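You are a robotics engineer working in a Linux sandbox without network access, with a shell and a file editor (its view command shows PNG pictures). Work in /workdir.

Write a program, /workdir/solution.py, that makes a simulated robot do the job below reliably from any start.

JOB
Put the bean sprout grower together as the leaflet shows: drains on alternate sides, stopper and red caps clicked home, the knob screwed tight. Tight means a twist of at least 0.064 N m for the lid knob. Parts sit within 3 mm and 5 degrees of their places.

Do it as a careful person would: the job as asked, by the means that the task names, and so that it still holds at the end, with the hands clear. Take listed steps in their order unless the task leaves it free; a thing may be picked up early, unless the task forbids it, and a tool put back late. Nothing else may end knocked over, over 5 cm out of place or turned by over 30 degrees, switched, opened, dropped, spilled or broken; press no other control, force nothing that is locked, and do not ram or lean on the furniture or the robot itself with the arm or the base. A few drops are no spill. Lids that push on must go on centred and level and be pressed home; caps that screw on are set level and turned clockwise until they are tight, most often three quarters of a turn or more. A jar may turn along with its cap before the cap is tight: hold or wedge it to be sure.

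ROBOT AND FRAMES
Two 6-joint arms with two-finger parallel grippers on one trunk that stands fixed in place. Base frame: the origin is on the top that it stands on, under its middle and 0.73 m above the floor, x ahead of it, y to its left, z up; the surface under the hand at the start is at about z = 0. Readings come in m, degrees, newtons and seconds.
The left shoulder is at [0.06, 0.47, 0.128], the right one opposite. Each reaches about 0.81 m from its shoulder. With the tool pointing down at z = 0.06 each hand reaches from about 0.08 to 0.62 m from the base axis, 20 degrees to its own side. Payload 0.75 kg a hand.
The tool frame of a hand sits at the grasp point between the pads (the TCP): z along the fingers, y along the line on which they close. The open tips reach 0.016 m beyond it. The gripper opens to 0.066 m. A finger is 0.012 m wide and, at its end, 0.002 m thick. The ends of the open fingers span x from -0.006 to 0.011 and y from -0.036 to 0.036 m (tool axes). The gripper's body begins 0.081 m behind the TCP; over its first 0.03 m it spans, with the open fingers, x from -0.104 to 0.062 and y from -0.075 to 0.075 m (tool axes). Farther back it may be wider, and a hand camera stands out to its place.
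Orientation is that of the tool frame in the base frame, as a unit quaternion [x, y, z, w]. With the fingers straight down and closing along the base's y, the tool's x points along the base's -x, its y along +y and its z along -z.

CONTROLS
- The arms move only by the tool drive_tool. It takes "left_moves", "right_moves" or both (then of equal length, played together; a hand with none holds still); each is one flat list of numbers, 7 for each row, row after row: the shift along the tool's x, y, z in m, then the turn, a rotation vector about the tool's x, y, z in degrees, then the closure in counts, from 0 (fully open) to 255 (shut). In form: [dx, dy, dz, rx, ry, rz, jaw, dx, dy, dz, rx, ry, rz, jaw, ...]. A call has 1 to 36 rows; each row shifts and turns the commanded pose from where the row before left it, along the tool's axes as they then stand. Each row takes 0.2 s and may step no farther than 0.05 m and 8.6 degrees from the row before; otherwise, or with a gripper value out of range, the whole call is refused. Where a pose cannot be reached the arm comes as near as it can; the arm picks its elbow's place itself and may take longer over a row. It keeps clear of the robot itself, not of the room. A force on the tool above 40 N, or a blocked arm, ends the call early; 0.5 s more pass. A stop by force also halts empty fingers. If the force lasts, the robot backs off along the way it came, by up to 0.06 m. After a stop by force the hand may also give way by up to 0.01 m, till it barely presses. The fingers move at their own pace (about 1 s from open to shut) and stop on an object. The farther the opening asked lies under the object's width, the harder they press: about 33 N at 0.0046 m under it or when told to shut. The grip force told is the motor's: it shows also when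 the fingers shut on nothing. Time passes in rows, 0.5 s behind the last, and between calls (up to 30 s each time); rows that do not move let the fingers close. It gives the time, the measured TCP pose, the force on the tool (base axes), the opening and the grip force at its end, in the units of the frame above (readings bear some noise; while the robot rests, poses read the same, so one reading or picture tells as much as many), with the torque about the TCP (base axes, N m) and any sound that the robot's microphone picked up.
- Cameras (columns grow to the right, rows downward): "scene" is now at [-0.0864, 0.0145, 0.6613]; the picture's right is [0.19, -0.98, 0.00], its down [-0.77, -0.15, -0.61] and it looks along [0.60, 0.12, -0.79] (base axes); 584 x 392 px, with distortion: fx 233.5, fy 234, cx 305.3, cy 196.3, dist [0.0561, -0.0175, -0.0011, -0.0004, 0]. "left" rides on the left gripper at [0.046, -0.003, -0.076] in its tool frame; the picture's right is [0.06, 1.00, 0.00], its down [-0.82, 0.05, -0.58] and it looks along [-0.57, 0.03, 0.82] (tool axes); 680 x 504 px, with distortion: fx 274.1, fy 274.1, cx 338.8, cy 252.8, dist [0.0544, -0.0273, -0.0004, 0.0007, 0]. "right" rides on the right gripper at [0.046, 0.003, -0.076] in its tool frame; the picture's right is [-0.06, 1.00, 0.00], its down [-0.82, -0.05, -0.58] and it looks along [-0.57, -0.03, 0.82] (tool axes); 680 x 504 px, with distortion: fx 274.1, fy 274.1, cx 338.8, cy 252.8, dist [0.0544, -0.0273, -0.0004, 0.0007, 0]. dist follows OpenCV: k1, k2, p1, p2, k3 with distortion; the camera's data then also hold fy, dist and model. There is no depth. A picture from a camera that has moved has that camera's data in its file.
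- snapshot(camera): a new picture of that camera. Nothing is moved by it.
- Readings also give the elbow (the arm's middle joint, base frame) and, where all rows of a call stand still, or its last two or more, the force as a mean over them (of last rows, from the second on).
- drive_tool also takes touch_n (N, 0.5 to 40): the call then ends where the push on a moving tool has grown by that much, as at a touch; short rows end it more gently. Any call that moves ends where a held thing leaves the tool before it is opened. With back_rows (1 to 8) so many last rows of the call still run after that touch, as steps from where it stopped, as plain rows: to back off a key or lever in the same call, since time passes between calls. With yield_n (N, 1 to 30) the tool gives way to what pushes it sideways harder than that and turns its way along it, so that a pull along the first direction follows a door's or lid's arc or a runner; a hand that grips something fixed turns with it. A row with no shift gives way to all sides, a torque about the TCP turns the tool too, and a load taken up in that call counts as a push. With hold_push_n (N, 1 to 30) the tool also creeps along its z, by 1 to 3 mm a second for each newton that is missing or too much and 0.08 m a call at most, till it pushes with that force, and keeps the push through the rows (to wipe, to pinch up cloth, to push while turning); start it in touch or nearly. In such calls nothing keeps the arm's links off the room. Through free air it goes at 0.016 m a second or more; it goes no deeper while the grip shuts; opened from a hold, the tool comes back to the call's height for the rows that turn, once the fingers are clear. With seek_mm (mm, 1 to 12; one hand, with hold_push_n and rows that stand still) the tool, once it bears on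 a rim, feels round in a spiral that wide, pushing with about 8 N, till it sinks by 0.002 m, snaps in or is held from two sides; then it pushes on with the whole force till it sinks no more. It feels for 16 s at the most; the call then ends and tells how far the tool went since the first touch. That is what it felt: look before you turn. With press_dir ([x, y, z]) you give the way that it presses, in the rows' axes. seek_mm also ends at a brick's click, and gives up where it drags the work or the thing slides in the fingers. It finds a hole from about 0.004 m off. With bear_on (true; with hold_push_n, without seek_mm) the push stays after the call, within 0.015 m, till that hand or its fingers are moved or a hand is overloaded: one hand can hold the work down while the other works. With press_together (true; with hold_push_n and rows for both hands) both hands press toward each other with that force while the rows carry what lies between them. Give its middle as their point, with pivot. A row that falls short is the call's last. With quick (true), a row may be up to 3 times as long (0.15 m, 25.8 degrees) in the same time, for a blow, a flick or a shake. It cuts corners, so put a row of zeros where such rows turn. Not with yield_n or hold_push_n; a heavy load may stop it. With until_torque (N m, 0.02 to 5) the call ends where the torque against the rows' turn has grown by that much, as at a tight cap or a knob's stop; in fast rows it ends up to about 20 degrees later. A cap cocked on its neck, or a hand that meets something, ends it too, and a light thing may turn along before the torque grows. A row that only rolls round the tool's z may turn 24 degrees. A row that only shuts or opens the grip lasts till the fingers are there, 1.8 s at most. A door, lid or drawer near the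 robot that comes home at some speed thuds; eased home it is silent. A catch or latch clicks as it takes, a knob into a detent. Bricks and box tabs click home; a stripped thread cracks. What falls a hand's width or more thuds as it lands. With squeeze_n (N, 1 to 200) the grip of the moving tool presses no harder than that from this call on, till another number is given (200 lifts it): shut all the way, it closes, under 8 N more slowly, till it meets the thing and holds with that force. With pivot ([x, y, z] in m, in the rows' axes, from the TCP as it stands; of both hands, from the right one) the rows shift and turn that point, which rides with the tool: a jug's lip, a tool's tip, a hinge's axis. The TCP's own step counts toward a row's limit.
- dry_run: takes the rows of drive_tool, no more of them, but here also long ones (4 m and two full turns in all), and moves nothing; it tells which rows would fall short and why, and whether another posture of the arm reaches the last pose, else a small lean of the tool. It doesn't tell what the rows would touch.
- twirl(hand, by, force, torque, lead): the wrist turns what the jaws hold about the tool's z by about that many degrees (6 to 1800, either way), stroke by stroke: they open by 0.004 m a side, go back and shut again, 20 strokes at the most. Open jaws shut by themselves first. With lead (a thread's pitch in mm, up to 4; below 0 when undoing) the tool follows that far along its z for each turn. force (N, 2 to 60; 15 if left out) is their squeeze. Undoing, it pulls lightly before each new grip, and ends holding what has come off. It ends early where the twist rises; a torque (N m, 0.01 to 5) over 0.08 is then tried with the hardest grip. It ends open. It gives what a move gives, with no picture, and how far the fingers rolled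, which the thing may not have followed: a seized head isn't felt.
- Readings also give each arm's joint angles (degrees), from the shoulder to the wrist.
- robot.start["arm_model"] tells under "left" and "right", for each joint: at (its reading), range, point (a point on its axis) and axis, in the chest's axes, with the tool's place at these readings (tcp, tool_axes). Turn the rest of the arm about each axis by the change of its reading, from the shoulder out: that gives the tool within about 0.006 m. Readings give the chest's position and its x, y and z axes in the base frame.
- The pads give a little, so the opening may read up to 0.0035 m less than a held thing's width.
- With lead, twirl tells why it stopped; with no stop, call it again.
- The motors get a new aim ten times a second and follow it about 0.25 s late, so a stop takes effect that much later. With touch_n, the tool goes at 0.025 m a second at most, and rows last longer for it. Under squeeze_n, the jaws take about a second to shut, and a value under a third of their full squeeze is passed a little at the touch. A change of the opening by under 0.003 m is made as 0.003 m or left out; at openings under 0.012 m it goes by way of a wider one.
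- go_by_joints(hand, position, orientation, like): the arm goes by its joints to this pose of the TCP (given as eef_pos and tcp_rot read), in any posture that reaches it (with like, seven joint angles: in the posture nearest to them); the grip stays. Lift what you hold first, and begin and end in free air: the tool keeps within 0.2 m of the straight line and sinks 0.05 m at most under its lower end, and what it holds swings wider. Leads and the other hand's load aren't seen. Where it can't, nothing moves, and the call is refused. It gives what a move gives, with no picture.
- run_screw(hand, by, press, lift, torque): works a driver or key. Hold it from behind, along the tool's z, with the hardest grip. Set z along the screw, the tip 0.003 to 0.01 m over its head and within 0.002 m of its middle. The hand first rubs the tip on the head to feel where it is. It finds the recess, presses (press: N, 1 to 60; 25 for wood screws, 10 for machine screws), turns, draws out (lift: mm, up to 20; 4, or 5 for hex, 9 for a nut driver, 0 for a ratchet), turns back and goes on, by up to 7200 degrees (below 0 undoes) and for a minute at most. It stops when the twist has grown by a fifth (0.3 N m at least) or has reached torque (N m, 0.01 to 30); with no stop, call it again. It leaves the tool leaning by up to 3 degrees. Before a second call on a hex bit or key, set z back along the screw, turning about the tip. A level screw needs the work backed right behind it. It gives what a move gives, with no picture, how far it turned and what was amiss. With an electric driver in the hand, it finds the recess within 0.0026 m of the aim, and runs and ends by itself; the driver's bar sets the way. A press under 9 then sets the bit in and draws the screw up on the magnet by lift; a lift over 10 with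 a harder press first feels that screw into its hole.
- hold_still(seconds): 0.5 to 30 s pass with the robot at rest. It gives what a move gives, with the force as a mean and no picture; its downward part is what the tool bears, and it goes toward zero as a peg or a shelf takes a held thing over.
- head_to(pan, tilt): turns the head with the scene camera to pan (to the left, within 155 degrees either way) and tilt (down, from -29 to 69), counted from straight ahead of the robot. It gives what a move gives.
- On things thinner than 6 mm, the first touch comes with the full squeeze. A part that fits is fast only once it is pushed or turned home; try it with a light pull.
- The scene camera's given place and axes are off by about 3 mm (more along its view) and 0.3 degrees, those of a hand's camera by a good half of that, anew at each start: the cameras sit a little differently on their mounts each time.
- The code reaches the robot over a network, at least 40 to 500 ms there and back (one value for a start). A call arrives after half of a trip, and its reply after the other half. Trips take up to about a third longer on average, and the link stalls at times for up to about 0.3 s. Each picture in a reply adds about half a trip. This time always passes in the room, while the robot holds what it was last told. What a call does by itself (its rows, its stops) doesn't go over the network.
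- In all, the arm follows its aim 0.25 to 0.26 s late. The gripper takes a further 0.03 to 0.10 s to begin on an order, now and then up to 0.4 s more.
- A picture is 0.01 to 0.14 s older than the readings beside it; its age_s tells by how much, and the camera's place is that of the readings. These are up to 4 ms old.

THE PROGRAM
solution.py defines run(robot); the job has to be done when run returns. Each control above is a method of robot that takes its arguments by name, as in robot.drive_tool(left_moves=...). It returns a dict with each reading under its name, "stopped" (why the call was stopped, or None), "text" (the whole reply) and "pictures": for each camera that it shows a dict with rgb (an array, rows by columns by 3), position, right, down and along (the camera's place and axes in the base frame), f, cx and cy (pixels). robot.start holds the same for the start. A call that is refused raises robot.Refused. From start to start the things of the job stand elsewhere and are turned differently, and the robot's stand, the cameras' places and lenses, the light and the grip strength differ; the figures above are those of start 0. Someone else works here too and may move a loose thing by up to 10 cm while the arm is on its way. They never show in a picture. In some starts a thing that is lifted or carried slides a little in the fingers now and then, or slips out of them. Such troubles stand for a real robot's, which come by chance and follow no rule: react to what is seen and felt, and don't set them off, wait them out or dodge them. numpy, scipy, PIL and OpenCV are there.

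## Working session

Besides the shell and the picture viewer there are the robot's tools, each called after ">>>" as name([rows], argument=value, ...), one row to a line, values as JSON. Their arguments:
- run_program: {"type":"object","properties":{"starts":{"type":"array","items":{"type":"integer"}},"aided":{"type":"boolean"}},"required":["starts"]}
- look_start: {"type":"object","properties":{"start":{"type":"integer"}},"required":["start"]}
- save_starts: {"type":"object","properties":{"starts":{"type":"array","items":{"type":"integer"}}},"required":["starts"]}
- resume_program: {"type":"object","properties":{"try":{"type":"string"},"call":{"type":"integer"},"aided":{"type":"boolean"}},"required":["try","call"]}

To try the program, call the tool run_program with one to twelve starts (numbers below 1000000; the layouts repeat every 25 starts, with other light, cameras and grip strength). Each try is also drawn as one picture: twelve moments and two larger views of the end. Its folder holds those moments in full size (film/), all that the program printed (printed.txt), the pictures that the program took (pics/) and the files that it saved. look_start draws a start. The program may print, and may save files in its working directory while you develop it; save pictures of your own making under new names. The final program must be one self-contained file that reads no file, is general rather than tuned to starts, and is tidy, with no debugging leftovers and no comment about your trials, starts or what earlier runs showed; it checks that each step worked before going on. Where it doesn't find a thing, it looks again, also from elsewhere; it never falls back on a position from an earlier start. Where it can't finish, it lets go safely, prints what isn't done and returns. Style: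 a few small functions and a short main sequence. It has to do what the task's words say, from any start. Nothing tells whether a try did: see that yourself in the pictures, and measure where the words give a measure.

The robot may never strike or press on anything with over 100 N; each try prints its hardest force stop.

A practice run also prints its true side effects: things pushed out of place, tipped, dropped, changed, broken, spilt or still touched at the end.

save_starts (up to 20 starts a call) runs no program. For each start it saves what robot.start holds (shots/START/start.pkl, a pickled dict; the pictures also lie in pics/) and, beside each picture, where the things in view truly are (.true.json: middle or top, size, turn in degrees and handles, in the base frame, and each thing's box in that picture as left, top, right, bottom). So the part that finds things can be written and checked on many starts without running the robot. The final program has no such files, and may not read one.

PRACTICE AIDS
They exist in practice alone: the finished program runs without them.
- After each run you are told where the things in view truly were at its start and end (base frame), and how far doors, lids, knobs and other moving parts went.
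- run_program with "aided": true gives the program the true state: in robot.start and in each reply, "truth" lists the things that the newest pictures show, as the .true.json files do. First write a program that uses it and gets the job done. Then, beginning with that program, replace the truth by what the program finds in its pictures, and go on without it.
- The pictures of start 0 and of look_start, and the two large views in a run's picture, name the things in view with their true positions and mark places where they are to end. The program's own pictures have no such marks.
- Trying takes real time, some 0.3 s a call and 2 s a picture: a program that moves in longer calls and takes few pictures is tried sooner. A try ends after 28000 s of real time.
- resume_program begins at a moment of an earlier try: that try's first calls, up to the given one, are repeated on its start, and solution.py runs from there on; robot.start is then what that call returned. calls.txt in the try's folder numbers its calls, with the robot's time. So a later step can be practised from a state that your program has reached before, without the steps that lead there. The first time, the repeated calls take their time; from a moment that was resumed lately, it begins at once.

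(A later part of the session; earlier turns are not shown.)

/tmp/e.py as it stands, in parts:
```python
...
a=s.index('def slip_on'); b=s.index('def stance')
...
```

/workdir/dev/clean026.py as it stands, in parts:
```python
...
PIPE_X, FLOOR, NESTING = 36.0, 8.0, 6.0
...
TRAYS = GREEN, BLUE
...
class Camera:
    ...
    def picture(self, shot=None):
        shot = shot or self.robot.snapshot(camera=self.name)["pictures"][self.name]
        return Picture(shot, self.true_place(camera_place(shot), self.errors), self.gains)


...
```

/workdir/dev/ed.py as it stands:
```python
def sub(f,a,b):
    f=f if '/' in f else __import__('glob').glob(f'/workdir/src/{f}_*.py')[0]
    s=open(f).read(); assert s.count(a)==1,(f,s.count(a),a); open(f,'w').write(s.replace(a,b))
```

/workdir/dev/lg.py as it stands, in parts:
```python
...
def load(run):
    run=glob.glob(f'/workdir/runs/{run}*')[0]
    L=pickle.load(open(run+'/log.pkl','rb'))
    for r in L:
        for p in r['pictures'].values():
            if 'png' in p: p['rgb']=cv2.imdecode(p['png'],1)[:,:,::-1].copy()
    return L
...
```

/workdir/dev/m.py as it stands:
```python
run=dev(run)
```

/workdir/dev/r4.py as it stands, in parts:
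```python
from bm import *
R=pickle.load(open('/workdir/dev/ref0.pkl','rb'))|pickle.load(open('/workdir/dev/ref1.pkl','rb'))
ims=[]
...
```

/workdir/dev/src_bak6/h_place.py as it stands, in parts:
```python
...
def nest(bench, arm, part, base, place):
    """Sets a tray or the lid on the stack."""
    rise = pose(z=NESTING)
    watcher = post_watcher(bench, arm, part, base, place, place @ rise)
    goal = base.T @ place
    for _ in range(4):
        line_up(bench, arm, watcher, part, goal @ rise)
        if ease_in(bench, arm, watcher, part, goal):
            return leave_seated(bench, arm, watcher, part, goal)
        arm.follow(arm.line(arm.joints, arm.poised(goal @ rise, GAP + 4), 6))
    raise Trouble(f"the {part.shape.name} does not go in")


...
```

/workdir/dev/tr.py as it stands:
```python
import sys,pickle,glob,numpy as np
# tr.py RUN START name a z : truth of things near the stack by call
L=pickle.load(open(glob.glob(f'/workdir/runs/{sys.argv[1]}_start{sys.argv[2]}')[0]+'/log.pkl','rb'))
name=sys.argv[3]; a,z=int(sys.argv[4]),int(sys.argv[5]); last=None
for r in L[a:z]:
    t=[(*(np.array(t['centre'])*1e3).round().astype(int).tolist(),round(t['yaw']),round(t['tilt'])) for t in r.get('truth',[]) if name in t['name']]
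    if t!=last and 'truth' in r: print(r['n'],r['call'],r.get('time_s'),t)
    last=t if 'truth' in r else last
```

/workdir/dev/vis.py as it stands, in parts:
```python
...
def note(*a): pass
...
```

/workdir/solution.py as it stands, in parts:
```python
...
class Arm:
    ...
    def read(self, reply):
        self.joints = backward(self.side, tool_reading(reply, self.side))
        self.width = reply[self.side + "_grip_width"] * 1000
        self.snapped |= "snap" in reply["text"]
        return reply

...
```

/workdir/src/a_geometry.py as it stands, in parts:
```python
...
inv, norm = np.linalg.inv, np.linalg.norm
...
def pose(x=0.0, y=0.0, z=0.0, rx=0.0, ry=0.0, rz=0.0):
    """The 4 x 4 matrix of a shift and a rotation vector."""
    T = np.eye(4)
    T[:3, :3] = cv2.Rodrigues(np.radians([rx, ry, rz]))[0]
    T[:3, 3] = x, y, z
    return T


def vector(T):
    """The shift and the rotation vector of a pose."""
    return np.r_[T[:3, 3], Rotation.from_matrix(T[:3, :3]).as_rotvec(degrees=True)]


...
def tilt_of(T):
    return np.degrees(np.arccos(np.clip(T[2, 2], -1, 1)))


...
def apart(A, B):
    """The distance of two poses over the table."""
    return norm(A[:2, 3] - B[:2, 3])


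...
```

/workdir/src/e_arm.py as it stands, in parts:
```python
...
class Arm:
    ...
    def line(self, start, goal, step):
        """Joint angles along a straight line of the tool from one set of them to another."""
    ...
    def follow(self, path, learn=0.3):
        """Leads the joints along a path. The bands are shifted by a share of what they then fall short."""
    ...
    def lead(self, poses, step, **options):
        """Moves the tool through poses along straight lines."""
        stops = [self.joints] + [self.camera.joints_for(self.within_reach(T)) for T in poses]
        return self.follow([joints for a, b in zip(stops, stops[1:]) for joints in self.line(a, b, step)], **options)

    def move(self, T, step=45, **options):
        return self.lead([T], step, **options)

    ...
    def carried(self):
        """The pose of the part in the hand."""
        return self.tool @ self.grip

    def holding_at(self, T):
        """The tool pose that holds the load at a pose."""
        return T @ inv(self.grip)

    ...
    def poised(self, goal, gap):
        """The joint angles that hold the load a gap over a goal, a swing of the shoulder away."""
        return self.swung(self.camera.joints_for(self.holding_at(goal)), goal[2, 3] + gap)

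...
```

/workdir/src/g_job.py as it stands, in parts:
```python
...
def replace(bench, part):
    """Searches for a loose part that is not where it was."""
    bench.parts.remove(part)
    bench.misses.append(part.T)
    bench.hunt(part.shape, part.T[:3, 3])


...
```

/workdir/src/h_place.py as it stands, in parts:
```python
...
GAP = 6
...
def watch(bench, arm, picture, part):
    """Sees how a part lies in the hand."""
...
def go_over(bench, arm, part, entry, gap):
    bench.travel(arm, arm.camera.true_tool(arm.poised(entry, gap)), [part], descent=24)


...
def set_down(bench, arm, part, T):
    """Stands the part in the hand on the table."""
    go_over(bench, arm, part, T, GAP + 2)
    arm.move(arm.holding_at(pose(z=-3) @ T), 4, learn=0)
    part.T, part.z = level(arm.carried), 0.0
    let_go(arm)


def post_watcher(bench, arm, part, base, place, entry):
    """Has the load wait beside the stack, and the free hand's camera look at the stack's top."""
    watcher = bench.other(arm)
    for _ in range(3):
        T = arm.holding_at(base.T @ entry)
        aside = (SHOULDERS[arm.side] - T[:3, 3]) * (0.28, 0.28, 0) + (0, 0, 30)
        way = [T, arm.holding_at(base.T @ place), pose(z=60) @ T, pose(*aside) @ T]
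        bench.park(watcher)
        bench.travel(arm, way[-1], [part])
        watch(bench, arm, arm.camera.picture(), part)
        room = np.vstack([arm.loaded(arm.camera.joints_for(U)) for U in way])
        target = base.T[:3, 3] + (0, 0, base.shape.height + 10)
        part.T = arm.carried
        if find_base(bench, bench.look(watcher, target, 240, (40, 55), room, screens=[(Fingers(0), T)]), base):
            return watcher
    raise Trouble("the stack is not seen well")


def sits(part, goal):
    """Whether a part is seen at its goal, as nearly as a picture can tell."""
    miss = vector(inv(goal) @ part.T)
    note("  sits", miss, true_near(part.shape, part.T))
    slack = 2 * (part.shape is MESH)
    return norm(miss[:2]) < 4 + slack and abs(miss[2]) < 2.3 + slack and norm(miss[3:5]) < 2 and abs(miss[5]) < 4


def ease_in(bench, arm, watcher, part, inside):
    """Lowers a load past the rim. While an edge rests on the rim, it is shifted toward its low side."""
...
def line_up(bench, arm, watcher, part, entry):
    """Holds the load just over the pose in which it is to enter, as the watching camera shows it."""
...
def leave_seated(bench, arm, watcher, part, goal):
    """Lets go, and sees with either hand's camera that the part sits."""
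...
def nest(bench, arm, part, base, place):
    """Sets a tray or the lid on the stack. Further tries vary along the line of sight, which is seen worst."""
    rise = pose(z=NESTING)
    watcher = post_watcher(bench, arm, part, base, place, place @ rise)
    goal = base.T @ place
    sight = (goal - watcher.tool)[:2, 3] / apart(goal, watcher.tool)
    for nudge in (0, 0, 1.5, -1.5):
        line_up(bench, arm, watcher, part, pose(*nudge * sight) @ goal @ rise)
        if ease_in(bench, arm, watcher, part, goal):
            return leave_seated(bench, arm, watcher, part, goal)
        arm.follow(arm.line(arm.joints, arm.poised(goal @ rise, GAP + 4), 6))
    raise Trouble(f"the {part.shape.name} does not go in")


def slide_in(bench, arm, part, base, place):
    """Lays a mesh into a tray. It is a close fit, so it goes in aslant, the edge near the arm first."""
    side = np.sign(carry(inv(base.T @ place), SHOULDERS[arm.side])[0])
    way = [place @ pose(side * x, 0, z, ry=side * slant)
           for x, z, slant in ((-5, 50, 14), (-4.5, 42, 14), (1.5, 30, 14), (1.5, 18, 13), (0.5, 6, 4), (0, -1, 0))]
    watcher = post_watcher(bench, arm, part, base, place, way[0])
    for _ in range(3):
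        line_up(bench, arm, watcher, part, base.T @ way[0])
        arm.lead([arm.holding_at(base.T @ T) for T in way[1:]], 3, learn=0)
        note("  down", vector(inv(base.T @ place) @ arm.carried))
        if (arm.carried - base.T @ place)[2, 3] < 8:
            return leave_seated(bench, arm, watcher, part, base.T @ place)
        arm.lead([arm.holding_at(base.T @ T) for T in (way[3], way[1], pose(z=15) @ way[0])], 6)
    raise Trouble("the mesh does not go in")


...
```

```bash
cd /workdir/runs; echo "== 329"; sed -n 245,310p 032_start329/notes.txt | grep -v "travel.*cost 0.0\|  look " | cut -c1-150; cd ../dev; python3 tr.py 032 329 mesh 245 300 | cut -c1-150;  python3 tr.py 032 329 sprouting 245 300 | cut -c1-150
```

```text
== 329
  landing [ 0.35  0.54 -0.    0.33  0.08  0.22] <207 -16 156 yaw -89 tilt 0>
  find green tray [ 0.36 -0.21  0.14 -0.11 -1.17 -0.14] share 0.75 count 130 score 0.14
  sunk [-0.95 -0.27 -0.22 -0.14  0.21 -0.03] [-1.31 -0.06 -0.36 -0.03  1.39  0.11] <207 -15 147 yaw -89 tilt 0>
  find green tray [-1.33 -0.16 -0.84  0.12  0.3  -0.06] share 0.81 count 167 score 0.19
  sits [-1.33 -0.16 -0.84  0.12  0.3  -0.06] <207 -15 147 yaw -89 tilt 0>
===== mesh 246
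plan 20.0 right [ 310.3  -324.12    0.     -0.     -0.   -109.26] grip 180.0 0.0 place 0.0
  find mesh [-0.51  0.1   0.55  0.14  0.05 -0.09] share 0.90 count 111 score 0.65
  over grip -0.0364020907219782
  at grip [-0.22  0.77  0.04 -0.01 -0.01 -0.06]
  closed 4.8
  find mesh [ 0.67 -1.8   0.03  2.2  -0.07 -0.18] share 0.67 count 45 score 0.33
  find green tray [-0.75 -4.12 -2.27 -0.31  1.13 -0.12] share 0.81 count 142 score 0.28
  find mesh [-1.28  0.42  1.31 -2.1  -0.37  0.66] share 0.84 count 85 score 0.51
    aim [-2.99 -1.5  -0.82 -2.15 -0.58  0.31] gap 13.6
    aim [-0.5   1.62 -0.13  0.53 -0.23 -0.01] gap 9.2
    aim [ 1.27 -0.03  0.34  0.17 -0.38 -0.14] gap 8.3
    aim [ 0.01 -0.12  0.    0.23 -0.03 -0.07] gap 8.9
  find mesh [ 0.03 -0.19  0.13 -0.13 -0.07 -0.15] share 0.83 count 85 score 0.48
  landing [ 0.06 -0.3   0.01  0.1  -0.11 -0.22] <204 -16 199 yaw -90 tilt 16>
  down [-5.57  0.88 39.45  1.45  5.05 -0.98]
   # 266 drive_tool stopped in row 2 (right hand): the force on the tool passed its limit at 40 N (the readings are from after the stop); the commande
  TROUBLE the right arm has not got there 266
  find green tray [ 0.97  3.21 -0.53  0.21 -0.11  0.19] share 0.82 count 117 score 0.28
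plan 28.0 right [ 312.72 -318.67    0.     -0.     -0.   -109.82] grip 180.0 0.0 place 0.0
  find mesh [ 1.32  3.2   0.17 -0.03  0.11 -0.51] share 0.87 count 99 score 0.62
  over grip 0.3793025715201246
  at grip [-0.6   0.02 -0.38  0.4  -0.39  0.11]
  closed 4.8
  find mesh [ 0.23 -2.    0.56  2.31 -0.15 -0.09] share 0.67 count 45 score 0.32
  find green tray [-0.49 -1.65 -0.16 -0.02  0.02  0.16] share 0.75 count 128 score 0.23
  find mesh [-1.91 -0.14 -0.16 -2.32  0.48 -0.18] share 0.73 count 68 score 0.42
    aim [-0.47  0.44 -0.12 -2.45  0.09 -0.57] gap 16.7
    aim [ 1.54  1.19  0.39  0.68 -0.38 -0.22] gap 8.5
    aim [ 0.8   0.47  0.2   0.63 -0.23 -0.23] gap 7.8
    aim [ 0.73  0.36  0.18  0.64 -0.21 -0.23] gap 7.6
  find mesh [-0.6   0.96  0.86  0.13 -0.18  0.13] share 0.80 count 78 score 0.49
    aim [ 0.27  1.35  0.07  0.73 -0.5  -0.11] gap 8.6
    aim [ 0.76 -0.63  0.19  0.2  -0.64 -0.25] gap 7.7
  find mesh [-0.06  0.14  0.49  0.12 -0.03  0.12] share 0.85 count 82 score 0.54
  landing [ 0.76 -0.47  0.19  0.3  -0.73 -0.14] <204 -17 200 yaw -89 tilt 14>
  down [-0.68  2.5   2.37  0.75  0.37 -0.03]
  find mesh [ 0.67 -0.59  0.09  0.83 -0.33  0.15] share 0.92 count 45 score 0.21
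  sits [ 0.67 -0.59  0.09  0.83 -0.33  0.15] <206 -16 145 yaw -89 tilt 0>
===== cap 299
plan 17.902372420063898 right [387.3  -43.01   0.     0.     0.   -90.  ] grip 0.0 0.0 place 180.0
  find cap [-0.46 -0.29 -0.32  0.11 -0.16 -0.  ] share 1.00 count 70 score 0.71
245 snapshot None [(207, -15, 69, -89, 0), (312, -321, 12, -109, 0), (207, -15, 107, 91, 0)]
253 drive_tool 477.3 [(207, -15, 69, -89, 0), (311, -321, 12, -109, 0), (207, -15, 107, 91, 0)]
254 drive_tool 478.9 [(207, -15, 69, -89, 0), (309, -323, 45, -109, 0), (207, -15, 107, 91, 0)]
255 drive_tool 481.4 [(207, -15, 69, -89, 0), (164, -143, 220, -89, 13), (207, -15, 107, 91, 0)]
257 drive_tool 485.2 [(207, -15, 69, -89, 0), (164, -143, 221, -89, 13), (207, -15, 107, 91, 0)]
259 drive_tool 488.6 [(207, -15, 69, -89, 0), (203, -13, 204, -89, 17), (207, -15, 107, 91, 0)]
261 drive_tool 490.3 [(207, -15, 69, -89, 0), (206, -15, 199, -90, 16), (207, -15, 107, 91, 0)]
262 drive_tool 491.6 [(207, -15, 69, -89, 0), (204, -17, 199, -90, 16), (207, -15, 107, 91, 0)]
263 drive_tool 492.9 [(207, -15, 69, -89, 0), (204, -16, 199, -90, 16), (207, -15, 107, 91, 0)]
265 drive_tool 499.1 [(207, -15, 69, -89, 0), (205, -13, 181, -92, 0), (207, -16, 107, 91, 0)]
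266 drive_tool 500.2 [(207, -15, 69, -89, 0), (205, -14, 182, -91, 1), (207, -16, 107, 91, 0)]
267 drive_tool 502.0 [(207, -15, 69, -89, 0), (205, -11, 222, -91, 1), (207, -16, 107, 91, 0)]
269 drive_tool 509.4 [(207, -15, 69, -89, 0), (314, -317, 16, -110, 4), (207, -16, 107, 91, 0)]
270 drive_tool 511.0 [(207, -15, 69, -89, 0), (314, -318, 12, -110, 0), (207, -16, 107, 91, 0)]
271 drive_tool 512.3 [(207, -15, 69, -89, 0), (316, -318, 12, -110, 0), (207, -16, 107, 91, 0)]
281 drive_tool 527.9 [(207, -15, 69, -89, 0), (316, -318, 12, -111, 0), (207, -16, 107, 91, 0)]
282 drive_tool 529.6 [(207, -15, 69, -89, 0), (317, -316, 44, -110, 1), (207, -16, 107, 91, 0)]
283 drive_tool 532.0 [(207, -15, 69, -89, 0), (165, -140, 226, -89, 14), (207, -16, 107, 91, 0)]
285 drive_tool 536.0 [(207, -15, 69, -89, 0), (165, -140, 227, -89, 14), (207, -16, 107, 91, 0)]
287 drive_tool 539.2 [(207, -15, 69, -89, 0), (206, -16, 210, -89, 16), (207, -16, 107, 91, 0)]
289 drive_tool 540.9 [(207, -15, 69, -89, 0), (207, -17, 202, -89, 14), (207, -16, 107, 91, 0)]
290 drive_tool 542.1 [(207, -15, 69, -89, 0), (206, -16, 201, -89, 14), (207, -16, 107, 91, 0)]
293 drive_tool 545.1 [(207, -15, 69, -89, 0), (204, -17, 200, -89, 14), (207, -16, 107, 91, 0)]
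295 drive_tool 551.1 [(207, -16, 69, -89, 0), (207, -17, 145, -89, 0), (207, -17, 107, 91, 0)]
296 drive_tool 552.4 [(207, -16, 69, -89, 0), (206, -16, 145, -89, 0), (207, -16, 107, 91, 0)]
245 snapshot None [(207, -15, 71, -89, 0), (207, -15, 147, -89, 0), (207, -15, 109, 91, 0)]
265 drive_tool 499.1 [(208, -15, 71, -89, 0), (207, -16, 147, -89, 0), (207, -16, 109, 91, 0)]
295 drive_tool 551.1 [(207, -16, 71, -89, 0), (207, -17, 147, -89, 0), (207, -16, 109, 91, 0)]
296 drive_tool 552.4 [(207, -16, 71, -89, 0), (207, -16, 147, -89, 0), (207, -16, 109, 91, 0)]
```

```bash
cd /workdir/runs; echo "== 322"; sed -n 28,85p 032_start322/notes.txt | grep -v "travel.*cost 0.0\|  look " | cut -c1-150; cd ../dev; python3 tr.py 032 322 stopper 40 100 | cut -c1-150;  python3 tr.py 032 322 basin 40 100 | cut -c1-150|tail -12
```

```text
== 322
  closed 8.7
  drawn [209.69 -12.24   2.72   0.47   0.75 -87.98] [5.7, -9.9, -5.3] <214 -10 29 yaw -87 tilt 1>
  find basin [-0.99 -0.38  1.16 -0.32 -0.1   0.29] share 0.98 count 123 score 0.61
===== stopper 33
plan 16.810040054844595 left [465.36  49.2    0.    -0.    -0.   -90.  ] grip 14.999999999999996 4.999999999999992 place 0.0
  find stopper [-0.54 -0.34 -0.55 -0.01 -0.08  0.  ] share 0.97 count 75 score 0.67
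  over grip -3.3900718838016495
  at grip [ 0.45  0.13  1.36  0.21  0.08 -0.11]
  closed 10.6
  find stopper [ 1.29 -1.21  0.15 -0.46  0.1   0.  ] share 0.67 count 33 score 0.27
  find basin [-0.15  0.06  0.84  1.3  -0.1   0.05] share 0.98 count 122 score 0.69
  find basin [-0.41 -0.43  0.72  0.25 -0.01 -0.17] share 0.62 count 63 score 0.41
    aim [-0.98  0.27 -0.    1.19 -0.23  0.36] gap 8.4
    aim [-0.05 -0.57  0.    1.   -0.43  0.43] gap 6.0
  landing [-0.05 -0.57  0.    1.   -0.43  0.43]
  dab [-0.17 -1.22  6.94] [-1.1, 6.5, 0.1]
  sunk [ 1.1  -0.78  1.56 -0.02 -0.3  -0.38]
  push [ 1.51 -0.6   1.17 -0.07 -0.55 -0.36] [2.5, -7.9, -0.1]
  push [ 2.93  0.04  0.81  0.12 -0.85 -0.35] [1.2, -3.3, 3.6]
  push [ 4.04  0.59  0.85  0.32 -1.15 -0.25] [1.7, -3.9, 6.5]
  push [ 5.02  0.71  0.82  0.45 -1.54 -0.23] [0.6, -1.5, 11.1]
  push [ 6.71  1.19  0.88  0.58 -1.93 -0.21] [-0.2, 0.6, 14.6]
  push [ 7.58  1.37  0.97  0.64 -2.42 -0.19] [-0.3, 1.9, 15.9]
  TROUBLE the stopper does not snap in 64
  find basin [-2.09  0.64 -2.39  0.16  1.7  -0.02] share 0.86 count 187 score 0.56
plan 0.9514008906842815 left [210.78 -18.38   5.    -1.14  -2.61 -87.69] grip 59.99999999999999 0.0 place 0.0
  find stopper [-6.89 -0.78  0.6  -0.13 -0.05 -0.  ] share 0.97 count 75 score 0.69
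  over grip 0.814312189631714
  at grip [ 0.11  0.06 -0.81 -0.04 -0.1   0.02]
  closed 11.6
  find stopper [-0.51 -0.57  1.18  0.1  -0.23  0.  ] share 1.00 count 55 score 0.64
  find basin [ 2.05 -0.52  0.58 -0.13 -0.96  0.12] share 0.93 count 124 score 0.63
  find basin [ 0.08 -0.51  1.07  0.04 -0.07 -0.03] share 0.59 count 76 score 0.26
    aim [-0.86 -0.47  0.    0.06 -0.77  0.15] gap 6.7
    aim [-1.21  1.1   0.    0.08 -0.86  0.16] gap 5.9
    aim [-0.33  0.7  -0.   -0.08 -1.08  0.17] gap 5.6
    aim [-0.38  0.62  0.   -0.07 -1.12  0.17] gap 5.3
  landing [-0.38  0.62  0.   -0.07 -1.12  0.17]
  dab [0.14 0.59 7.71] [0.9, -0.3, 2.5]
  sunk [ 0.01  0.24  1.03 -0.21 -0.28  0.09]
  push [ 0.41  0.37  0.98  0.01 -0.34  0.1 ] [-2.0, 6.1, 12.1]
  push [ 1.1   0.94  0.48 -0.02 -0.45  0.1 ] [-2.6, 7.0, 16.3]
  push [ 1.8   1.64  0.02  0.28 -0.65  0.23] [-0.7, 5.2, 20.7]
   # 88 drive_tool None ['heard: snap']
  push [ 2.03  1.98 -1.82  0.45 -0.93  0.26] [-3.2, 7.5, 23.0]
===== green tray 91
plan 17.369783762658308 left [184.81 160.94   0.     0.     0.   -80.46] grip 0.0 0.0 place 0.0
  find green tray [ 0.47  0.04  0.77 -0.14  0.03 -0.06] share 0.93 count 166 score 0.77
40 drive_tool 105.5 [(469, 50, 18, -90, 1)]
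41 drive_tool 106.7 [(468, 51, 44, -90, 1)]
42 drive_tool 110.4 [(215, -16, 77, -87, 6)]
43 snapshot None [(215, -16, 76, -87, 6)]
44 drive_tool 112.8 [(214, -10, 38, -87, 3)]
46 drive_tool 114.1 [(213, -10, 35, -87, 3)]
47 drive_tool 116.0 [(213, -9, 22, -87, 2)]
48 drive_tool 117.2 [(213, -10, 21, -88, 2)]
50 drive_tool 119.1 [(213, -10, 21, -87, 0)]
55 drive_tool 124.7 [(213, -10, 22, -86, 1)]
57 drive_tool 126.7 [(214, -11, 22, -86, 2)]
58 drive_tool 127.8 [(214, -11, 21, -86, 5)]
59 drive_tool 128.8 [(214, -12, 21, -86, 7)]
60 drive_tool 129.8 [(214, -12, 22, -86, 10)]
61 drive_tool 130.9 [(214, -12, 22, -86, 11)]
63 drive_tool 132.8 [(213, -10, 21, -82, 0)]
75 drive_tool 152.3 [(214, -12, 53, -82, 0)]
76 drive_tool 154.4 [(216, -15, 73, -82, 4)]
78 drive_tool 156.6 [(213, -10, 36, -82, 1)]
80 drive_tool 158.0 [(214, -10, 36, -82, 1)]
81 drive_tool 159.0 [(214, -10, 35, -82, 2)]
82 drive_tool 160.1 [(214, -10, 35, -82, 1)]
83 drive_tool 161.9 [(213, -9, 22, -82, 1)]
84 drive_tool 163.0 [(213, -10, 21, -82, 0)]
85 drive_tool 164.0 [(214, -10, 21, -82, 0)]
86 drive_tool 165.1 [(214, -10, 21, -82, 1)]
87 drive_tool 166.1 [(214, -11, 21, -83, 3)]
88 drive_tool 167.2 [(214, -11, 20, -83, 2)]
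89 drive_tool 168.0 [(214, -11, 20, -83, 1)]
90 drive_tool 169.1 [(214, -11, 20, -83, 0)]
78 drive_tool 156.6 [(213, -10, 28, -87, 0), (213, -10, 36, -82, 1)]
80 drive_tool 158.0 [(213, -10, 28, -87, 0), (214, -10, 36, -82, 1)]
81 drive_tool 159.0 [(213, -10, 28, -87, 0), (214, -10, 35, -82, 2)]
82 drive_tool 160.1 [(213, -10, 28, -87, 0), (214, -10, 35, -82, 1)]
83 drive_tool 161.9 [(213, -10, 28, -87, 0), (213, -9, 22, -82, 1)]
84 drive_tool 163.0 [(213, -10, 28, -87, 0), (213, -10, 21, -82, 0)]
85 drive_tool 164.0 [(213, -10, 28, -87, 0), (214, -10, 21, -82, 0)]
86 drive_tool 165.1 [(213, -10, 28, -87, 0), (214, -10, 21, -82, 1)]
87 drive_tool 166.1 [(213, -10, 28, -87, 0), (214, -11, 21, -83, 3)]
88 drive_tool 167.2 [(214, -11, 28, -87, 0), (214, -11, 20, -83, 2)]
89 drive_tool 168.0 [(214, -11, 28, -87, 0), (214, -11, 20, -83, 1)]
90 drive_tool 169.1 [(214, -11, 28, -87, 0), (214, -11, 20, -83, 0)]
```

```bash
cd /workdir/runs; python3 - <<'E'
import glob,re,collections,numpy as np
np.set_printoptions(precision=1,suppress=True,linewidth=150)
D=collections.defaultdict(list); og=[]
for f in sorted(glob.glob('032_*/notes.txt')):
    closed=False; cur=None
    for l in open(f):
        if l.startswith('====='): cur=' '.join(l.split()[1:-1]); closed=False
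        if 'closed' in l: closed=True
        if 'over grip' in l: og.append(float(l.split()[-1]))
        m=re.match(r'  find (.*?) \[(.*)\] share (\S+) count (\d+) score (\S+)',l)
        if m and closed and m[1]==cur: D[cur].append([float(m[3]),int(m[4])]+list(map(float,m[2].split()))); closed=False
for k,v in D.items():
    v=np.array(v); print(k,len(v),'shares',np.sort(v[:,0])[:6].round(2).tolist(),'med',np.median(v[:,0]),'minz',np.sort(v[:,4])[:4],'sd',v[:,2:].std(0))
print('over grip',np.percentile(og,[0,5,50,95,100]))
E
cd ../dev; python3 tr.py 032 318 sprouting 245 275 | cut -c1-150; cd ../runs; echo "== 328"; sed -n 250,345p 032_start328/notes.txt | grep -v "travel.*cost 0.0\|  look " | cut -c1-140
```

```text
stopper 13 shares [0.63, 0.67, 0.68, 0.74, 0.76, 0.78] med 0.8 minz [-2.2 -1.5 -0.9 -0.7] sd [0.7 0.7 0.9 1.4 0.7 0. ]
green tray 38 shares [0.5, 0.67, 0.72, 0.74, 0.75, 0.77] med 0.885 minz [-3.6 -2.  -1.7 -1.4] sd [1.2 1.2 1.  0.7 0.8 0.3]
mesh 40 shares [0.49, 0.51, 0.53, 0.54, 0.54, 0.61] med 0.7 minz [-9.3 -0.3 -0.1 -0.1] sd [0.7 1.1 1.5 1.2 1.1 0.2]
cap 48 shares [0.93, 0.93, 0.94, 0.95, 0.95, 0.95] med 0.98 minz [-1.5 -1.3 -1.1 -1.1] sd [0.8 1.  0.5 0.3 0.5 0. ]
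blue tray 12 shares [0.73, 0.77, 0.81, 0.83, 0.85, 0.88] med 0.88 minz [-1.4 -0.7 -0.3 -0.2] sd [1.1 1.3 1.  0.4 1.  0.2]
lid 13 shares [0.98, 1.0, 1.0, 1.0, 1.0, 1.0] med 1.0 minz [-2.2 -1.4 -0.2 -0.1] sd [1.6 1.1 0.9 0.2 0.4 1.4]
knob 12 shares [0.79, 0.85, 0.88, 0.9, 0.93, 0.94] med 0.94 minz [-0.7 -0.4 -0.4 -0.3] sd [1.5 1.8 0.4 0.4 0.4 0. ]
over grip [-6.2 -2.6  0.3  1.8  2.6]
245 drive_tool 416.0 [(212, -13, 71, -90, 0), (212, -14, 109, 90, 0), (403, 181, 22, -89, 0)]
248 drive_tool 420.1 [(212, -13, 71, -90, 0), (212, -14, 109, 90, 0), (403, 179, 27, -89, 4)]
249 drive_tool 422.4 [(212, -13, 71, -90, 0), (212, -14, 109, 90, 0), (167, 105, 162, -89, 3)]
251 drive_tool 424.6 [(212, -13, 71, -90, 0), (212, -14, 109, 90, 0), (167, 105, 208, -89, 3)]
252 drive_tool 428.1 [(212, -13, 71, -90, 0), (212, -14, 109, 90, 0), (410, 179, 22, -88, 0)]
253 drive_tool 430.4 [(212, -13, 71, -90, 0), (212, -14, 109, 90, 0), (412, 177, 23, -88, 1)]
254 drive_tool 431.4 [(212, -13, 71, -90, 0), (212, -14, 109, 90, 0), (412, 180, 22, -88, 0)]
266 drive_tool 451.6 [(212, -13, 71, -90, 0), (212, -14, 109, 90, 0), (413, 180, 22, -88, 0)]
267 drive_tool 453.0 [(212, -13, 71, -90, 0), (212, -14, 109, 90, 0), (412, 180, 52, -88, 0)]
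268 drive_tool 455.1 [(212, -13, 71, -90, 0), (212, -14, 109, 90, 0), (183, 124, 186, -90, 0)]
270 drive_tool 458.1 [(212, -13, 71, -90, 0), (212, -14, 109, 90, 0), (183, 123, 187, -90, 0)]
272 drive_tool 462.1 [(212, -13, 71, -90, 0), (212, -14, 109, 90, 0), (207, -15, 159, -90, 1)]
274 drive_tool 463.5 [(212, -13, 71, -90, 0), (212, -14, 109, 90, 0), (209, -13, 156, -90, 0)]
== 328
  find green tray [-1.39  0.42  0.44  0.57  2.69 -0.06] share 0.92 count 126 score 0.14
  sunk [-2.23 -0.23  3.89  0.4   3.3   0.16] [-0.85 -0.64  3.43 -0.16  0.61  0.23] <211 -30 150 yaw -91 tilt 3>
  find green tray [-0.81  0.46  1.57  1.12  2.93 -0.19] share 0.76 count 120 score 0.09
  sunk [-0.31  0.5   4.78  1.05  3.14  0.01] [ 0.5   0.04  3.21 -0.06  0.21  0.21] <211 -31 150 yaw -91 tilt 3>
  find green tray [-1.    0.54  1.43  1.17  3.08 -0.24] share 0.75 count 118 score 0.09
  sunk [0.41 0.69 4.62 1.11 3.13 0.05] [ 1.41  0.16  3.19 -0.05  0.05  0.29] <211 -32 150 yaw -91 tilt 3>
  find green tray [-1.98 -0.06 -0.44  0.22  3.84 -0.02] share 0.79 count 138 score 0.13
    aim [ 1.95  1.16 -0.02  0.65  2.98 -0.16] gap 1.8
    aim [ 2.55 -1.33 -0.02  0.2  -0.4  -0.33] gap 4.4
    aim [-2.61  2.11  0.03  0.51  0.38  0.48] gap 4.0
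    aim [ 0.73  0.4  -0.01  0.14 -0.39  0.15] gap 3.7
  find green tray [ 0.4   0.25  0.48  0.13  0.28 -0.13] share 0.83 count 151 score 0.17
    aim [ 1.13  0.66 -0.01  0.26 -0.06  0.02] gap 4.2
    aim [ 0.09 -0.32 -0.   -0.    0.19  0.03] gap 4.3
  find green tray [-0.1  -0.34 -0.46 -0.18  0.02  0.06] share 0.84 count 152 score 0.16
  landing [-0.01 -0.66 -0.   -0.17  0.15  0.09] <211 -31 157 yaw -91 tilt 1>
  find green tray [-1.61  0.25  1.48  0.78  2.73 -0.01] share 0.95 count 136 score 0.21
  sunk [-2.64 -0.7   3.85  0.4   3.35  0.2 ] [-1.04 -0.95  2.35 -0.37  0.62  0.23] <211 -30 150 yaw -91 tilt 3>
  find green tray [-2.84  0.3   0.69  0.62  3.6   0.15] share 0.75 count 133 score 0.13
  sunk [-0.02 -0.15  2.99  0.36  3.49  0.36] [ 2.83 -0.44  2.3  -0.25 -0.11  0.22] <211 -33 150 yaw -91 tilt 3>
  find green tray [-3.09  0.12  0.52  0.68  3.81  0.32] share 0.77 count 139 score 0.14
  sunk [ 0.32 -0.26  3.    0.35  3.45  0.69] [ 3.42 -0.37  2.5  -0.32 -0.36  0.38] <211 -33 150 yaw -90 tilt 3>
  find green tray [-3.34  0.25  0.96  0.97  4.15  0.76] share 0.74 count 131 score 0.12
  sunk [ 1.28 -0.23  3.12  0.32  3.46  1.2 ] [ 4.63 -0.46  2.2  -0.63 -0.7   0.46] <211 -34 150 yaw -90 tilt 3>
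  find green tray [-2.12  0.18  0.16  0.15  4.03  0.12] share 0.84 count 151 score 0.17
    aim [ 0.28  0.75 -0.    0.42  3.32  0.34] gap 9.1
    aim [ 2.24 -0.43 -0.02  0.14 -0.64  0.15] gap 7.1
    aim [-0.51 -0.99  0.   -0.05 -0.04  0.  ] gap 6.7
    aim [ 1.49  0.35 -0.01  0.28 -0.44 -0.  ] gap 7.4
    aim [ 0.52  0.59 -0.    0.37 -0.38 -0.01] gap 7.1
  find green tray [ 0.06 -0.06 -0.12 -0.14  0.14 -0.07] share 0.84 count 153 score 0.19
  landing [ 0.59  0.53 -0.    0.23 -0.25 -0.08] <211 -30 159 yaw -91 tilt 1>
  find green tray [-1.67  0.19  0.58  0.63  2.91  0.03] share 0.89 count 136 score 0.23
  sunk [-3.52  0.37  3.83  0.7   3.43  0.02] [-1.86  0.18  3.24  0.07  0.53 -0.01] <211 -29 150 yaw -91 tilt 3>
  find green tray [-2.3   0.11  0.75  0.8   3.58  0.24] share 0.76 count 139 score 0.20
  sunk [-1.9   0.5   3.28  0.55  3.61  0.45] [ 0.39  0.39  2.53 -0.24  0.02  0.21] <212 -31 150 yaw -91 tilt 3>
  find green tray [-2.96  0.49  1.14  1.08  3.99  0.66] share 0.74 count 135 score 0.17
  sunk [-0.84  0.54  3.33  0.59  3.6   1.17] [ 2.13  0.07  2.21 -0.47 -0.4   0.53] <212 -32 150 yaw -90 tilt 3>
  find green tray [-2.93  0.62  1.32  1.28  4.37  0.53] share 0.77 count 141 score 0.18
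  sunk [-0.44  0.56  3.29  0.63  3.65  1.35] [ 2.51 -0.02  2.02 -0.62 -0.73  0.83] <212 -32 150 yaw -90 tilt 3>
  find green tray [-1.6  -0.06 -0.66 -0.17  4.27 -0.11] share 0.81 count 147 score 0.15
    aim [ 1.6   0.64 -0.01  0.32  3.76 -0.21] gap 12.0
    aim [ 0.89  0.33 -0.01 -0.03 -0.35  0.13] gap 7.9
    aim [-0.81  0.31  0.01 -0.04 -0.17  0.13] gap 8.0
    aim [ 0.75  0.68 -0.01  0.05 -0.55  0.12] gap 8.2
  find green tray [ 0.1   0.05  1.02  0.18  0.09 -0.02] share 0.79 count 145 score 0.16
  landing [ 0.84  0.73 -0.01  0.21 -0.35  0.11] <213 -32 161 yaw -91 tilt 2>
  find green tray [-2.09  0.44  0.6   0.89  3.79 -0.01] share 0.79 count 144 score 0.12
  sunk [ 2.88  1.7   3.87  1.03  3.32 -0.11] [ 4.97  1.26  3.29  0.14 -0.47 -0.11] <212 -35 151 yaw -91 tilt 3>
  find green tray [-2.18  0.68  0.75  1.21  3.92  0.2 ] share 0.77 count 141 score 0.12
  sunk [4.14 1.75 3.99 1.35 3.12 0.26] [ 6.32  1.08  3.28  0.15 -0.8   0.05] <212 -36 151 yaw -91 tilt 3>
  find green tray [-2.99  0.66  0.78  1.12  4.47  0.62] share 0.79 count 144 score 0.11
  sunk [4.65 1.57 3.59 0.85 3.25 0.89] [ 7.65  0.92  2.87 -0.25 -1.22  0.26] <212 -37 150 yaw -90 tilt 3>
  find green tray [-3.6   0.73  0.67  1.26  4.95  0.85] share 0.77 count 140 score 0.12
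  sunk [5.95 1.45 3.5  0.97 3.25 1.6 ] [ 9.58  0.76  2.95 -0.25 -1.72  0.74] <212 -38 150 yaw -90 tilt 3>
  TROUBLE the green tray does not go in 313
  travel left 15 cost 0.9 0.0
  find green tray [-5.65  0.66  0.19  0.07 -1.29  2.71] share 0.91 count 134 score 0.54
plan 29.008448336169387 left [159.56 292.85   0.     0.     0.   -82.03] grip 0.0 10.000000000000012 place 180.0
  find green tray [-2.61 -0.38  0.36 -0.24 -0.21  0.28] share 1.00 count 80 score 0.83
  over grip 0.4968817301276758
  at grip [ 0.68 -0.35 -0.62  0.43  0.23  0.04]
  closed 2.2
  find green tray [ 0.7  -0.36 -0.14 -0.1   0.27  0.53] share 0.74 count 23 score 0.25
  find green tray [-0.57  0.76  1.   -0.33  0.04  0.09] share 0.79 count 136 score 0.16
  find green tray [ 0.17 -1.1   0.37  0.93  0.25 -0.09] share 0.91 count 160 score 0.18
    aim [ 4.36 -0.06 -0.    1.13 -0.24 -0.13] gap 9.2
    aim [ 1.16 -1.45  0.01 -0.18 -0.1  -0.1 ] gap 6.7
    aim [ 0.71 -1.58  0.01 -0.1  -0.03 -0.09] gap 6.6
    aim [-0.36  0.3  -0.    0.33  0.03 -0.23] gap 6.1
  find green tray [ 0.37 -0.12 -0.17 -0.05 -0.05  0.07] share 0.91 count 157 score 0.19
  landing [ 0.01  0.18 -0.    0.29 -0.03 -0.16] <211 -39 159 yaw -89 tilt 1>
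  find green tray [-0.33  0.3   0.39 -0.12 -0.57 -0.16] share 0.89 count 133 score 0.19
  sunk [ 0.05  0.99 -0.14 -0.29  0.25 -0.  ] [ 0.38  0.69 -0.54 -0.17  0.82  0.15] <211 -39 147 yaw -88 tilt 0>
  find green tray [-0.62  1.37 -0.88  0.23  0.6   0.02] share 0.92 count 189 score 0.22
  sits [-0.62  1.37 -0.88  0.23  0.6   0.02] <211 -39 147 yaw -88 tilt 0>
===== mesh 346
plan 22.016875934688006 right [  67.55 -244.68    0.     -0.     -0.    -90.35] grip 180.0 10.000000000000012 place 0.0
  travel left 10 cost 0.4 0.0
  find mesh [ 0.18  1.59  1.28  0.28  0.08 -0.09] share 0.92 count 105 score 0.66
  over grip 0.7689829148956804
```

```bash
cd /workdir/dev; cat > /tmp/e2.py <<'E'
import sys; sys.path.insert(0,'/workdir/dev')
from ed import sub
sub('h','''    go_over(bench, arm, part, T, GAP + 2)
    arm.move(arm.holding_at(pose(z=-3) @ T), 4, learn=0)
''','''    go_over(bench, arm, part, T, 30)
    arm.move(arm.holding_at(pose(z=-3) @ T), 5, learn=0)
''')
sub('h','''        watch(bench, arm, arm.camera.picture(), part)
        room =''','''        if part.shape in TRAYS:
            watch(bench, arm, arm.camera.picture(), part)
        room =''')
sub('h','norm(miss[3:5]) < 2 and abs(miss[5]) < 4','tilt_of(part.T) < 2 + slack and abs(miss[5]) < 4')
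sub('h','''    """Sets a tray or the lid on the stack. Further tries vary along the line of sight, which is seen worst."""
    rise = pose(z=NESTING)
    watcher = post_watcher(bench, arm, part, base, place, place @ rise)
    goal = base.T @ place
    sight = (goal - watcher.tool)[:2, 3] / apart(goal, watcher.tool)
    for nudge in (0, 0, 1.5, -1.5):
        line_up(bench, arm, watcher, part, pose(*nudge * sight) @ goal @ rise)
        if ease_in(bench, arm, watcher, part, goal):
            return leave_seated(bench, arm, watcher, part, goal)
        arm.follow(arm.line(arm.joints, arm.poised(goal @ rise, GAP + 4), 6))
''','''    """Sets a tray or the lid on the stack."""
    entry = place @ pose(z=NESTING)
    for _ in range(4):
        watcher = post_watcher(bench, arm, part, base, place, entry)
        line_up(bench, arm, watcher, part, base.T @ entry)
        if ease_in(bench, arm, watcher, part, base.T @ place):
            return leave_seated(bench, arm, watcher, part, base.T @ place)
        arm.follow(arm.line(arm.joints, arm.poised(base.T @ entry, 30), 8))
''')
sub('h','''def slide_in(bench, arm, part, base, place):''','''def thread(arm, way):
    """Leads the load down through poses. If it is held up, it is drawn out by the way that it came."""
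    for leg in (way[1:3], way[3:]):
        arm.lead([arm.holding_at(T) for T in leg], 3, learn=0)
        note("  down", vector(inv(leg[-1]) @ arm.carried))
        if (arm.carried - leg[-1])[2, 3] > 9:
            back = [T for T in way[::-1] if T[2, 3] > arm.carried[2, 3]] + [pose(z=30) @ way[0]]
            arm.lead([arm.holding_at(T) for T in back], 6)
            return False
    return True


def slide_in(bench, arm, part, base, place):''')
sub('h','''    watcher = post_watcher(bench, arm, part, base, place, way[0])
    for _ in range(3):
        line_up(bench, arm, watcher, part, base.T @ way[0])
        arm.lead([arm.holding_at(base.T @ T) for T in way[1:]], 3, learn=0)
        note("  down", vector(inv(base.T @ place) @ arm.carried))
        if (arm.carried - base.T @ place)[2, 3] < 8:
            return leave_seated(bench, arm, watcher, part, base.T @ place)
        arm.lead([arm.holding_at(base.T @ T) for T in (way[3], way[1], pose(z=15) @ way[0])], 6)
''','''    for _ in range(3):
        watcher = post_watcher(bench, arm, part, base, place, way[0])
        line_up(bench, arm, watcher, part, base.T @ way[0])
        if thread(arm, [base.T @ T for T in way]):
            return leave_seated(bench, arm, watcher, part, base.T @ place)
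''')
E
python3 /tmp/e2.py; grep -n "def tilt_of" -A3 ../src/a_geometry.py
cat > hid.py <<'E'
import sys,pickle,glob,numpy as np
# last true pose of each hidden part relative to its tray
for d in sorted(glob.glob('/workdir/runs/'+sys.argv[1])):
    L=pickle.load(open(d+'/log.pkl','rb')); seen={}
    for r in L:
        T=r.get('truth',[]); trays=[t for t in T if 'tray' in t['name'] or 'basin' in t['name'] and 'stopper' not in t['name']]
        for t in T:
            if t['name'] in('seed mesh','siphon cap','basin stopper'):
                c=np.array(t['centre'])*1e3
                for u in trays:
                    m=c-np.array(u['centre'])*1e3; a=np.radians(u['yaw'])
                    if np.hypot(*m[:2])<50 and abs(m[2])<15 and (u['centre'][2]>0.05 or 'basin' in u['name']):
                        seen[t['name'][-4:],round(u['centre'][2]*1e3/38)]=(round(m[0]*np.cos(a)+m[1]*np.sin(a)),round(-m[0]*np.sin(a)+m[1]*np.cos(a)),round(m[2]),round(t['tilt']))+((round((t['yaw']-u['yaw']+180)%360-180),) if 'mesh' in t['name'] else ())
    print(d[-3:],' '.join(f"{k[0].strip()}{k[1]}{str(v).replace(' ','')}" for k,v in sorted(seen.items())))
E
python3 hid.py '032_*'
```

```text
40:def tilt_of(T):
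41-    return np.degrees(np.arccos(np.clip(T[2, 2], -1, 1)))
42-
43-
317 cap2(36,1,-2,0) cap3(36,0,-2,0) cap4(36,0,-2,0) cap5(36,0,-1,0) mesh2(0,0,-2,0,0) mesh3(1,0,-2,0,0) mesh4(0,0,-2,0,0) pper1(0,0,-8,0)
318 cap2(36,0,-2,0) cap3(36,0,-2,0) cap4(36,0,-2,0) cap5(36,-1,-2,0) mesh2(0,0,-2,0,0) mesh3(0,0,-2,0,0) mesh4(-1,0,-2,0,0) pper1(0,0,-8,0)
322 cap2(36,0,-2,0) cap3(36,0,-2,0) cap4(36,0,-2,0) cap5(36,0,-2,0) mesh2(-1,0,-2,0,-1) mesh3(0,0,-2,0,0) mesh4(0,0,-2,0,0) pper1(0,0,-8,0)
323 cap2(36,0,-2,0) cap3(36,-1,-1,0) cap4(36,1,-2,0) cap5(36,1,-2,0) mesh2(-1,0,-2,0,0) mesh3(0,0,-2,0,0) mesh4(0,1,-2,0,0) pper1(0,0,-8,0)
324 cap2(36,-1,-1,0) cap3(36,0,-2,0) cap4(36,0,-2,0) cap5(36,-1,-2,0) mesh2(0,0,-2,0,0) mesh3(1,0,-2,0,0) mesh4(-1,0,-2,0,0) pper1(0,0,-8,0)
325 cap2(36,0,-2,0) cap3(36,-1,-2,0) cap4(36,1,-2,0) cap5(36,0,-2,0) mesh2(0,0,-2,0,0) mesh3(0,0,-2,0,-1) mesh4(0,0,-2,0,0) pper1(0,0,-8,0)
326 cap2(36,1,-2,0) cap3(36,1,-2,0) cap4(36,0,-2,0) cap5(36,0,-2,0) mesh2(0,-1,-2,0,0) mesh3(1,0,-2,0,0) mesh4(0,0,-2,0,0) pper1(0,0,-8,0)
327 cap2(36,-1,-2,0) cap3(36,0,-2,0) cap4(36,1,-1,0) cap5(36,0,-2,0) mesh2(0,-1,-2,0,0) mesh3(0,0,-2,0,1) mesh4(0,0,-2,0,1) pper1(0,0,-8,0)
328 cap2(36,0,-2,0) cap3(36,0,-2,0) cap4(36,0,-2,0) cap5(36,0,-2,0) mesh2(0,0,-2,0,0) mesh3(1,0,-2,0,0) mesh4(0,0,-2,0,0) pper1(0,0,-8,0)
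329 cap2(36,0,-2,0) cap3(36,-1,-2,0) cap4(36,-1,-2,0) cap5(36,-1,-2,0) mesh2(0,0,-2,0,0) mesh3(0,-1,-2,0,0) mesh4(0,-1,-2,0,0) pper1(0,0,-8,0)
330 cap2(36,0,-2,0) cap3(36,0,-2,0) cap4(36,1,-2,0) cap5(36,0,-2,0) mesh2(0,0,-2,0,0) mesh3(0,0,-2,0,0) mesh4(0,0,-2,0,0) pper1(0,0,-8,0)
331 cap2(36,-1,-2,0) cap3(36,0,-2,0) cap4(36,-1,-2,0) cap5(36,0,-2,0) mesh2(0,0,-2,0,0) mesh3(0,0,-2,0,0) mesh4(0,-1,-2,0,0) pper1(0,0,-8,0)
```

```bash
cd /workdir/dev; python3 -c "
from ed import sub
sub('h','tilt_of(part.T) < 2 + slack and abs(miss[5]) < 4','tilt_of(miss) < 2 + slack and abs(miss[5]) < 4')"; python3 build.py logger.py m.py; python3 fake.py 3 17 2>&1 | tail -2 | cut -c1-200; cat build.py; python3 build.py; cd ..; awk 'length>120' solution.py; grep -n "note\|LOG\|true_near\|truth\|open(\|pickle" solution.py; python3 -m pyflakes solution.py 2>&1 | head; sed -n 1,75p solution.py
```

```text
1760 lines
                                    ^^^^^^^
IndexError: too many indices for array: array is 1-dimensional, but 2 were indexed
import glob,sys,re
def src(extra=()):
    return ''.join(open(f).read() for f in sorted(glob.glob('/workdir/src/?_*.py'))+list(extra))
if __name__=='__main__':
    s=src(sys.argv[1:]).rstrip()+'\n'
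    if not sys.argv[1:]:
        s=re.sub(r'(?m)^ *note\(.*\n','',s)
        s=re.sub(r'\n+(# -{20,})',r'\n\n\n\1',s); s=re.sub(r'(# -{20,}.*)\n+',r'\1\n\n',s)
    compile(s,'solution.py','exec'); open('/workdir/solution.py','w').write(s); print(len(s.split('\n')),'lines')
1670 lines
1297:    """Whether a picture shows the top of the stack where it was. If it shows it elsewhere, that is noted."""
python3.13: No module named pyflakes
"""Puts the bean sprout grower together. Lengths are in mm and angles in degrees."""
import contextlib
import itertools

import cv2
import numpy as np
from scipy.optimize import least_squares
from scipy.spatial.transform import Rotation

inv, norm = np.linalg.inv, np.linalg.norm


# ---------------------------------------------------------------- poses

def pose(x=0.0, y=0.0, z=0.0, rx=0.0, ry=0.0, rz=0.0):
    """The 4 x 4 matrix of a shift and a rotation vector."""
    T = np.eye(4)
    T[:3, :3] = cv2.Rodrigues(np.radians([rx, ry, rz]))[0]
    T[:3, 3] = x, y, z
    return T


def vector(T):
    """The shift and the rotation vector of a pose."""
    return np.r_[T[:3, 3], Rotation.from_matrix(T[:3, :3]).as_rotvec(degrees=True)]


def carry(T, points):
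    return points @ T[:3, :3].T + T[:3, 3]


def carry_balls(T, balls):
    return np.c_[carry(T, balls[:, :3]), balls[:, 3]]


def yaw_of(T):
    return np.degrees(np.arctan2(T[1, 0] - T[0, 1], T[0, 0] + T[1, 1]))


def tilt_of(T):
    return np.degrees(np.arccos(np.clip(T[2, 2], -1, 1)))


def level(T, z=0.0):
    """The pose set upright at a height."""
    return pose(T[0, 3], T[1, 3], z, rz=yaw_of(T))


def facing(T):
    """A square part's pose, counted so that its x points to the robot's right."""
    return T @ pose(rz=90 * round((-90 - yaw_of(T)) / 90))


def apart(A, B):
    """The distance of two poses over the table."""
    return norm(A[:2, 3] - B[:2, 3])


def wrap(angle, period=360):
    return (angle + period / 2) % period - period / 2


# ---------------------------------------------------------------- shapes

class Sweep:
    """A profile of (offset, height) corners, swept round a rounded rectangle."""

    def __init__(self, half, radius, profile, centre=(0, 0)):
        self.core = np.ones(2) * half - radius
        self.radius, self.centre = radius, np.array(centre, float)
        self.profile = np.array(profile, float)
        step = np.diff(self.profile, axis=0)
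        self.faces = np.c_[step[:, 1], -step[:, 0]] / norm(step, axis=1)[:, None]

    def offset(self, P):
```

```bash
cd /workdir/dev; python3 build.py logger.py m.py; python3 fake.py 3 2>&1 | tail -12 | cut -c1-200
```

```text
1760 lines
    assemble(b)
    ~~~~~~~~^^^
  File "sol", line 1675, in assemble
  File "sol", line 1596, in put
  File "sol", line 1424, in nest
  File "sol", line 1411, in leave_seated
  File "sol", line 1411, in <genexpr>
  File "sol", line 1378, in sits
  File "sol", line 41, in tilt_of
    for c,p in r['pictures'].items(): out.append((i,c,p,last.get(c+'_grip_width'),r['tag']))
                                    ^^^^^^^
IndexError: too many indices for array: array is 1-dimensional, but 2 were indexed
```

```bash
cd /workdir/dev; python3 -c "
from ed import sub
sub('h','tilt_of(miss) < 2 + slack and abs(miss[5]) < 4','norm(miss[3:5]) < 2 + slack and abs(miss[5]) < 4')
sub('h','''    return norm(miss[:2]) < 4 + slack and abs(miss[2]) < 2.3 + slack and norm(miss[3:5]) < 2 + slack and abs(miss[5]) < 4
''','''    return (np.array([norm(miss[:2]), abs(miss[2]), norm(miss[3:5]), abs(miss[5])]) - slack < (4, 2.3, 2, 4)).all()
''')"; python3 build.py logger.py m.py; python3 fake.py 3 17 2>&1 | tail -2 | cut -c1-200; python3 build.py; cd ..; awk 'length>120' solution.py; python3 - <<'E'
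import ast,re
s=open('/workdir/solution.py').read(); t=ast.parse(s)
names=[n.name for n in ast.walk(t) if isinstance(n,(ast.FunctionDef,ast.ClassDef))]+[x.id for n in t.body if isinstance(n,ast.Assign) for tt in n.targets for x in ast.walk(tt) if isinstance(x,ast.Name)]
print('unused:',[n for n in set(names) if len(re.findall(r'\b'+n+r'\b',s))<2])
import builtins
defined=set(dir(builtins))|set(names)|{a.asname or a.name for n in ast.walk(t) if isinstance(n,(ast.Import,ast.ImportFrom)) for a in n.names}|{n.id for n in ast.walk(t) if isinstance(n,ast.Name) and isinstance(n.ctx,ast.Store)}|{n.arg for n in ast.walk(t) if isinstance(n,ast.arg)}|{n.name for n in ast.walk(t) if isinstance(n,ast.ExceptHandler)}
print('undefined:',{n.id for n in ast.walk(t) if isinstance(n,ast.Name)}-defined)
for f in ast.walk(t):
    if isinstance(f,ast.FunctionDef):
        st={n.id for n in ast.walk(f) if isinstance(n,ast.Name) and isinstance(n.ctx,ast.Store)}|{a.arg for a in f.args.args}; ld={n.id for n in ast.walk(f) if isinstance(n,ast.Name) and isinstance(n.ctx,ast.Load)}
        if st-ld-{'_','self'}: print(f.name,st-ld-{'_','self'})
E
```

```text
1760 lines
3 spot(200,-24,-89) |S |G seeg32 |M seem27 |C |G |M seem42 |C |G |M seem49 |C |B |C |L |K seel45 rows 2230 cpu 8s
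17 spot(200,-18,-89)   shift green tray [  85. -180.    0.    0.    0.  -90.] 8.845017646908524 spot(200,-18,-89) |S planl18/20 sees31 |G seeg29 |M |C |G seeg29 |M seem42 |C |G seeg28 |M planr33/0 see
1670 lines
unused: ['run', 'wrap']
undefined: set()
find_steps {'outer'}
take {'bench'}
```

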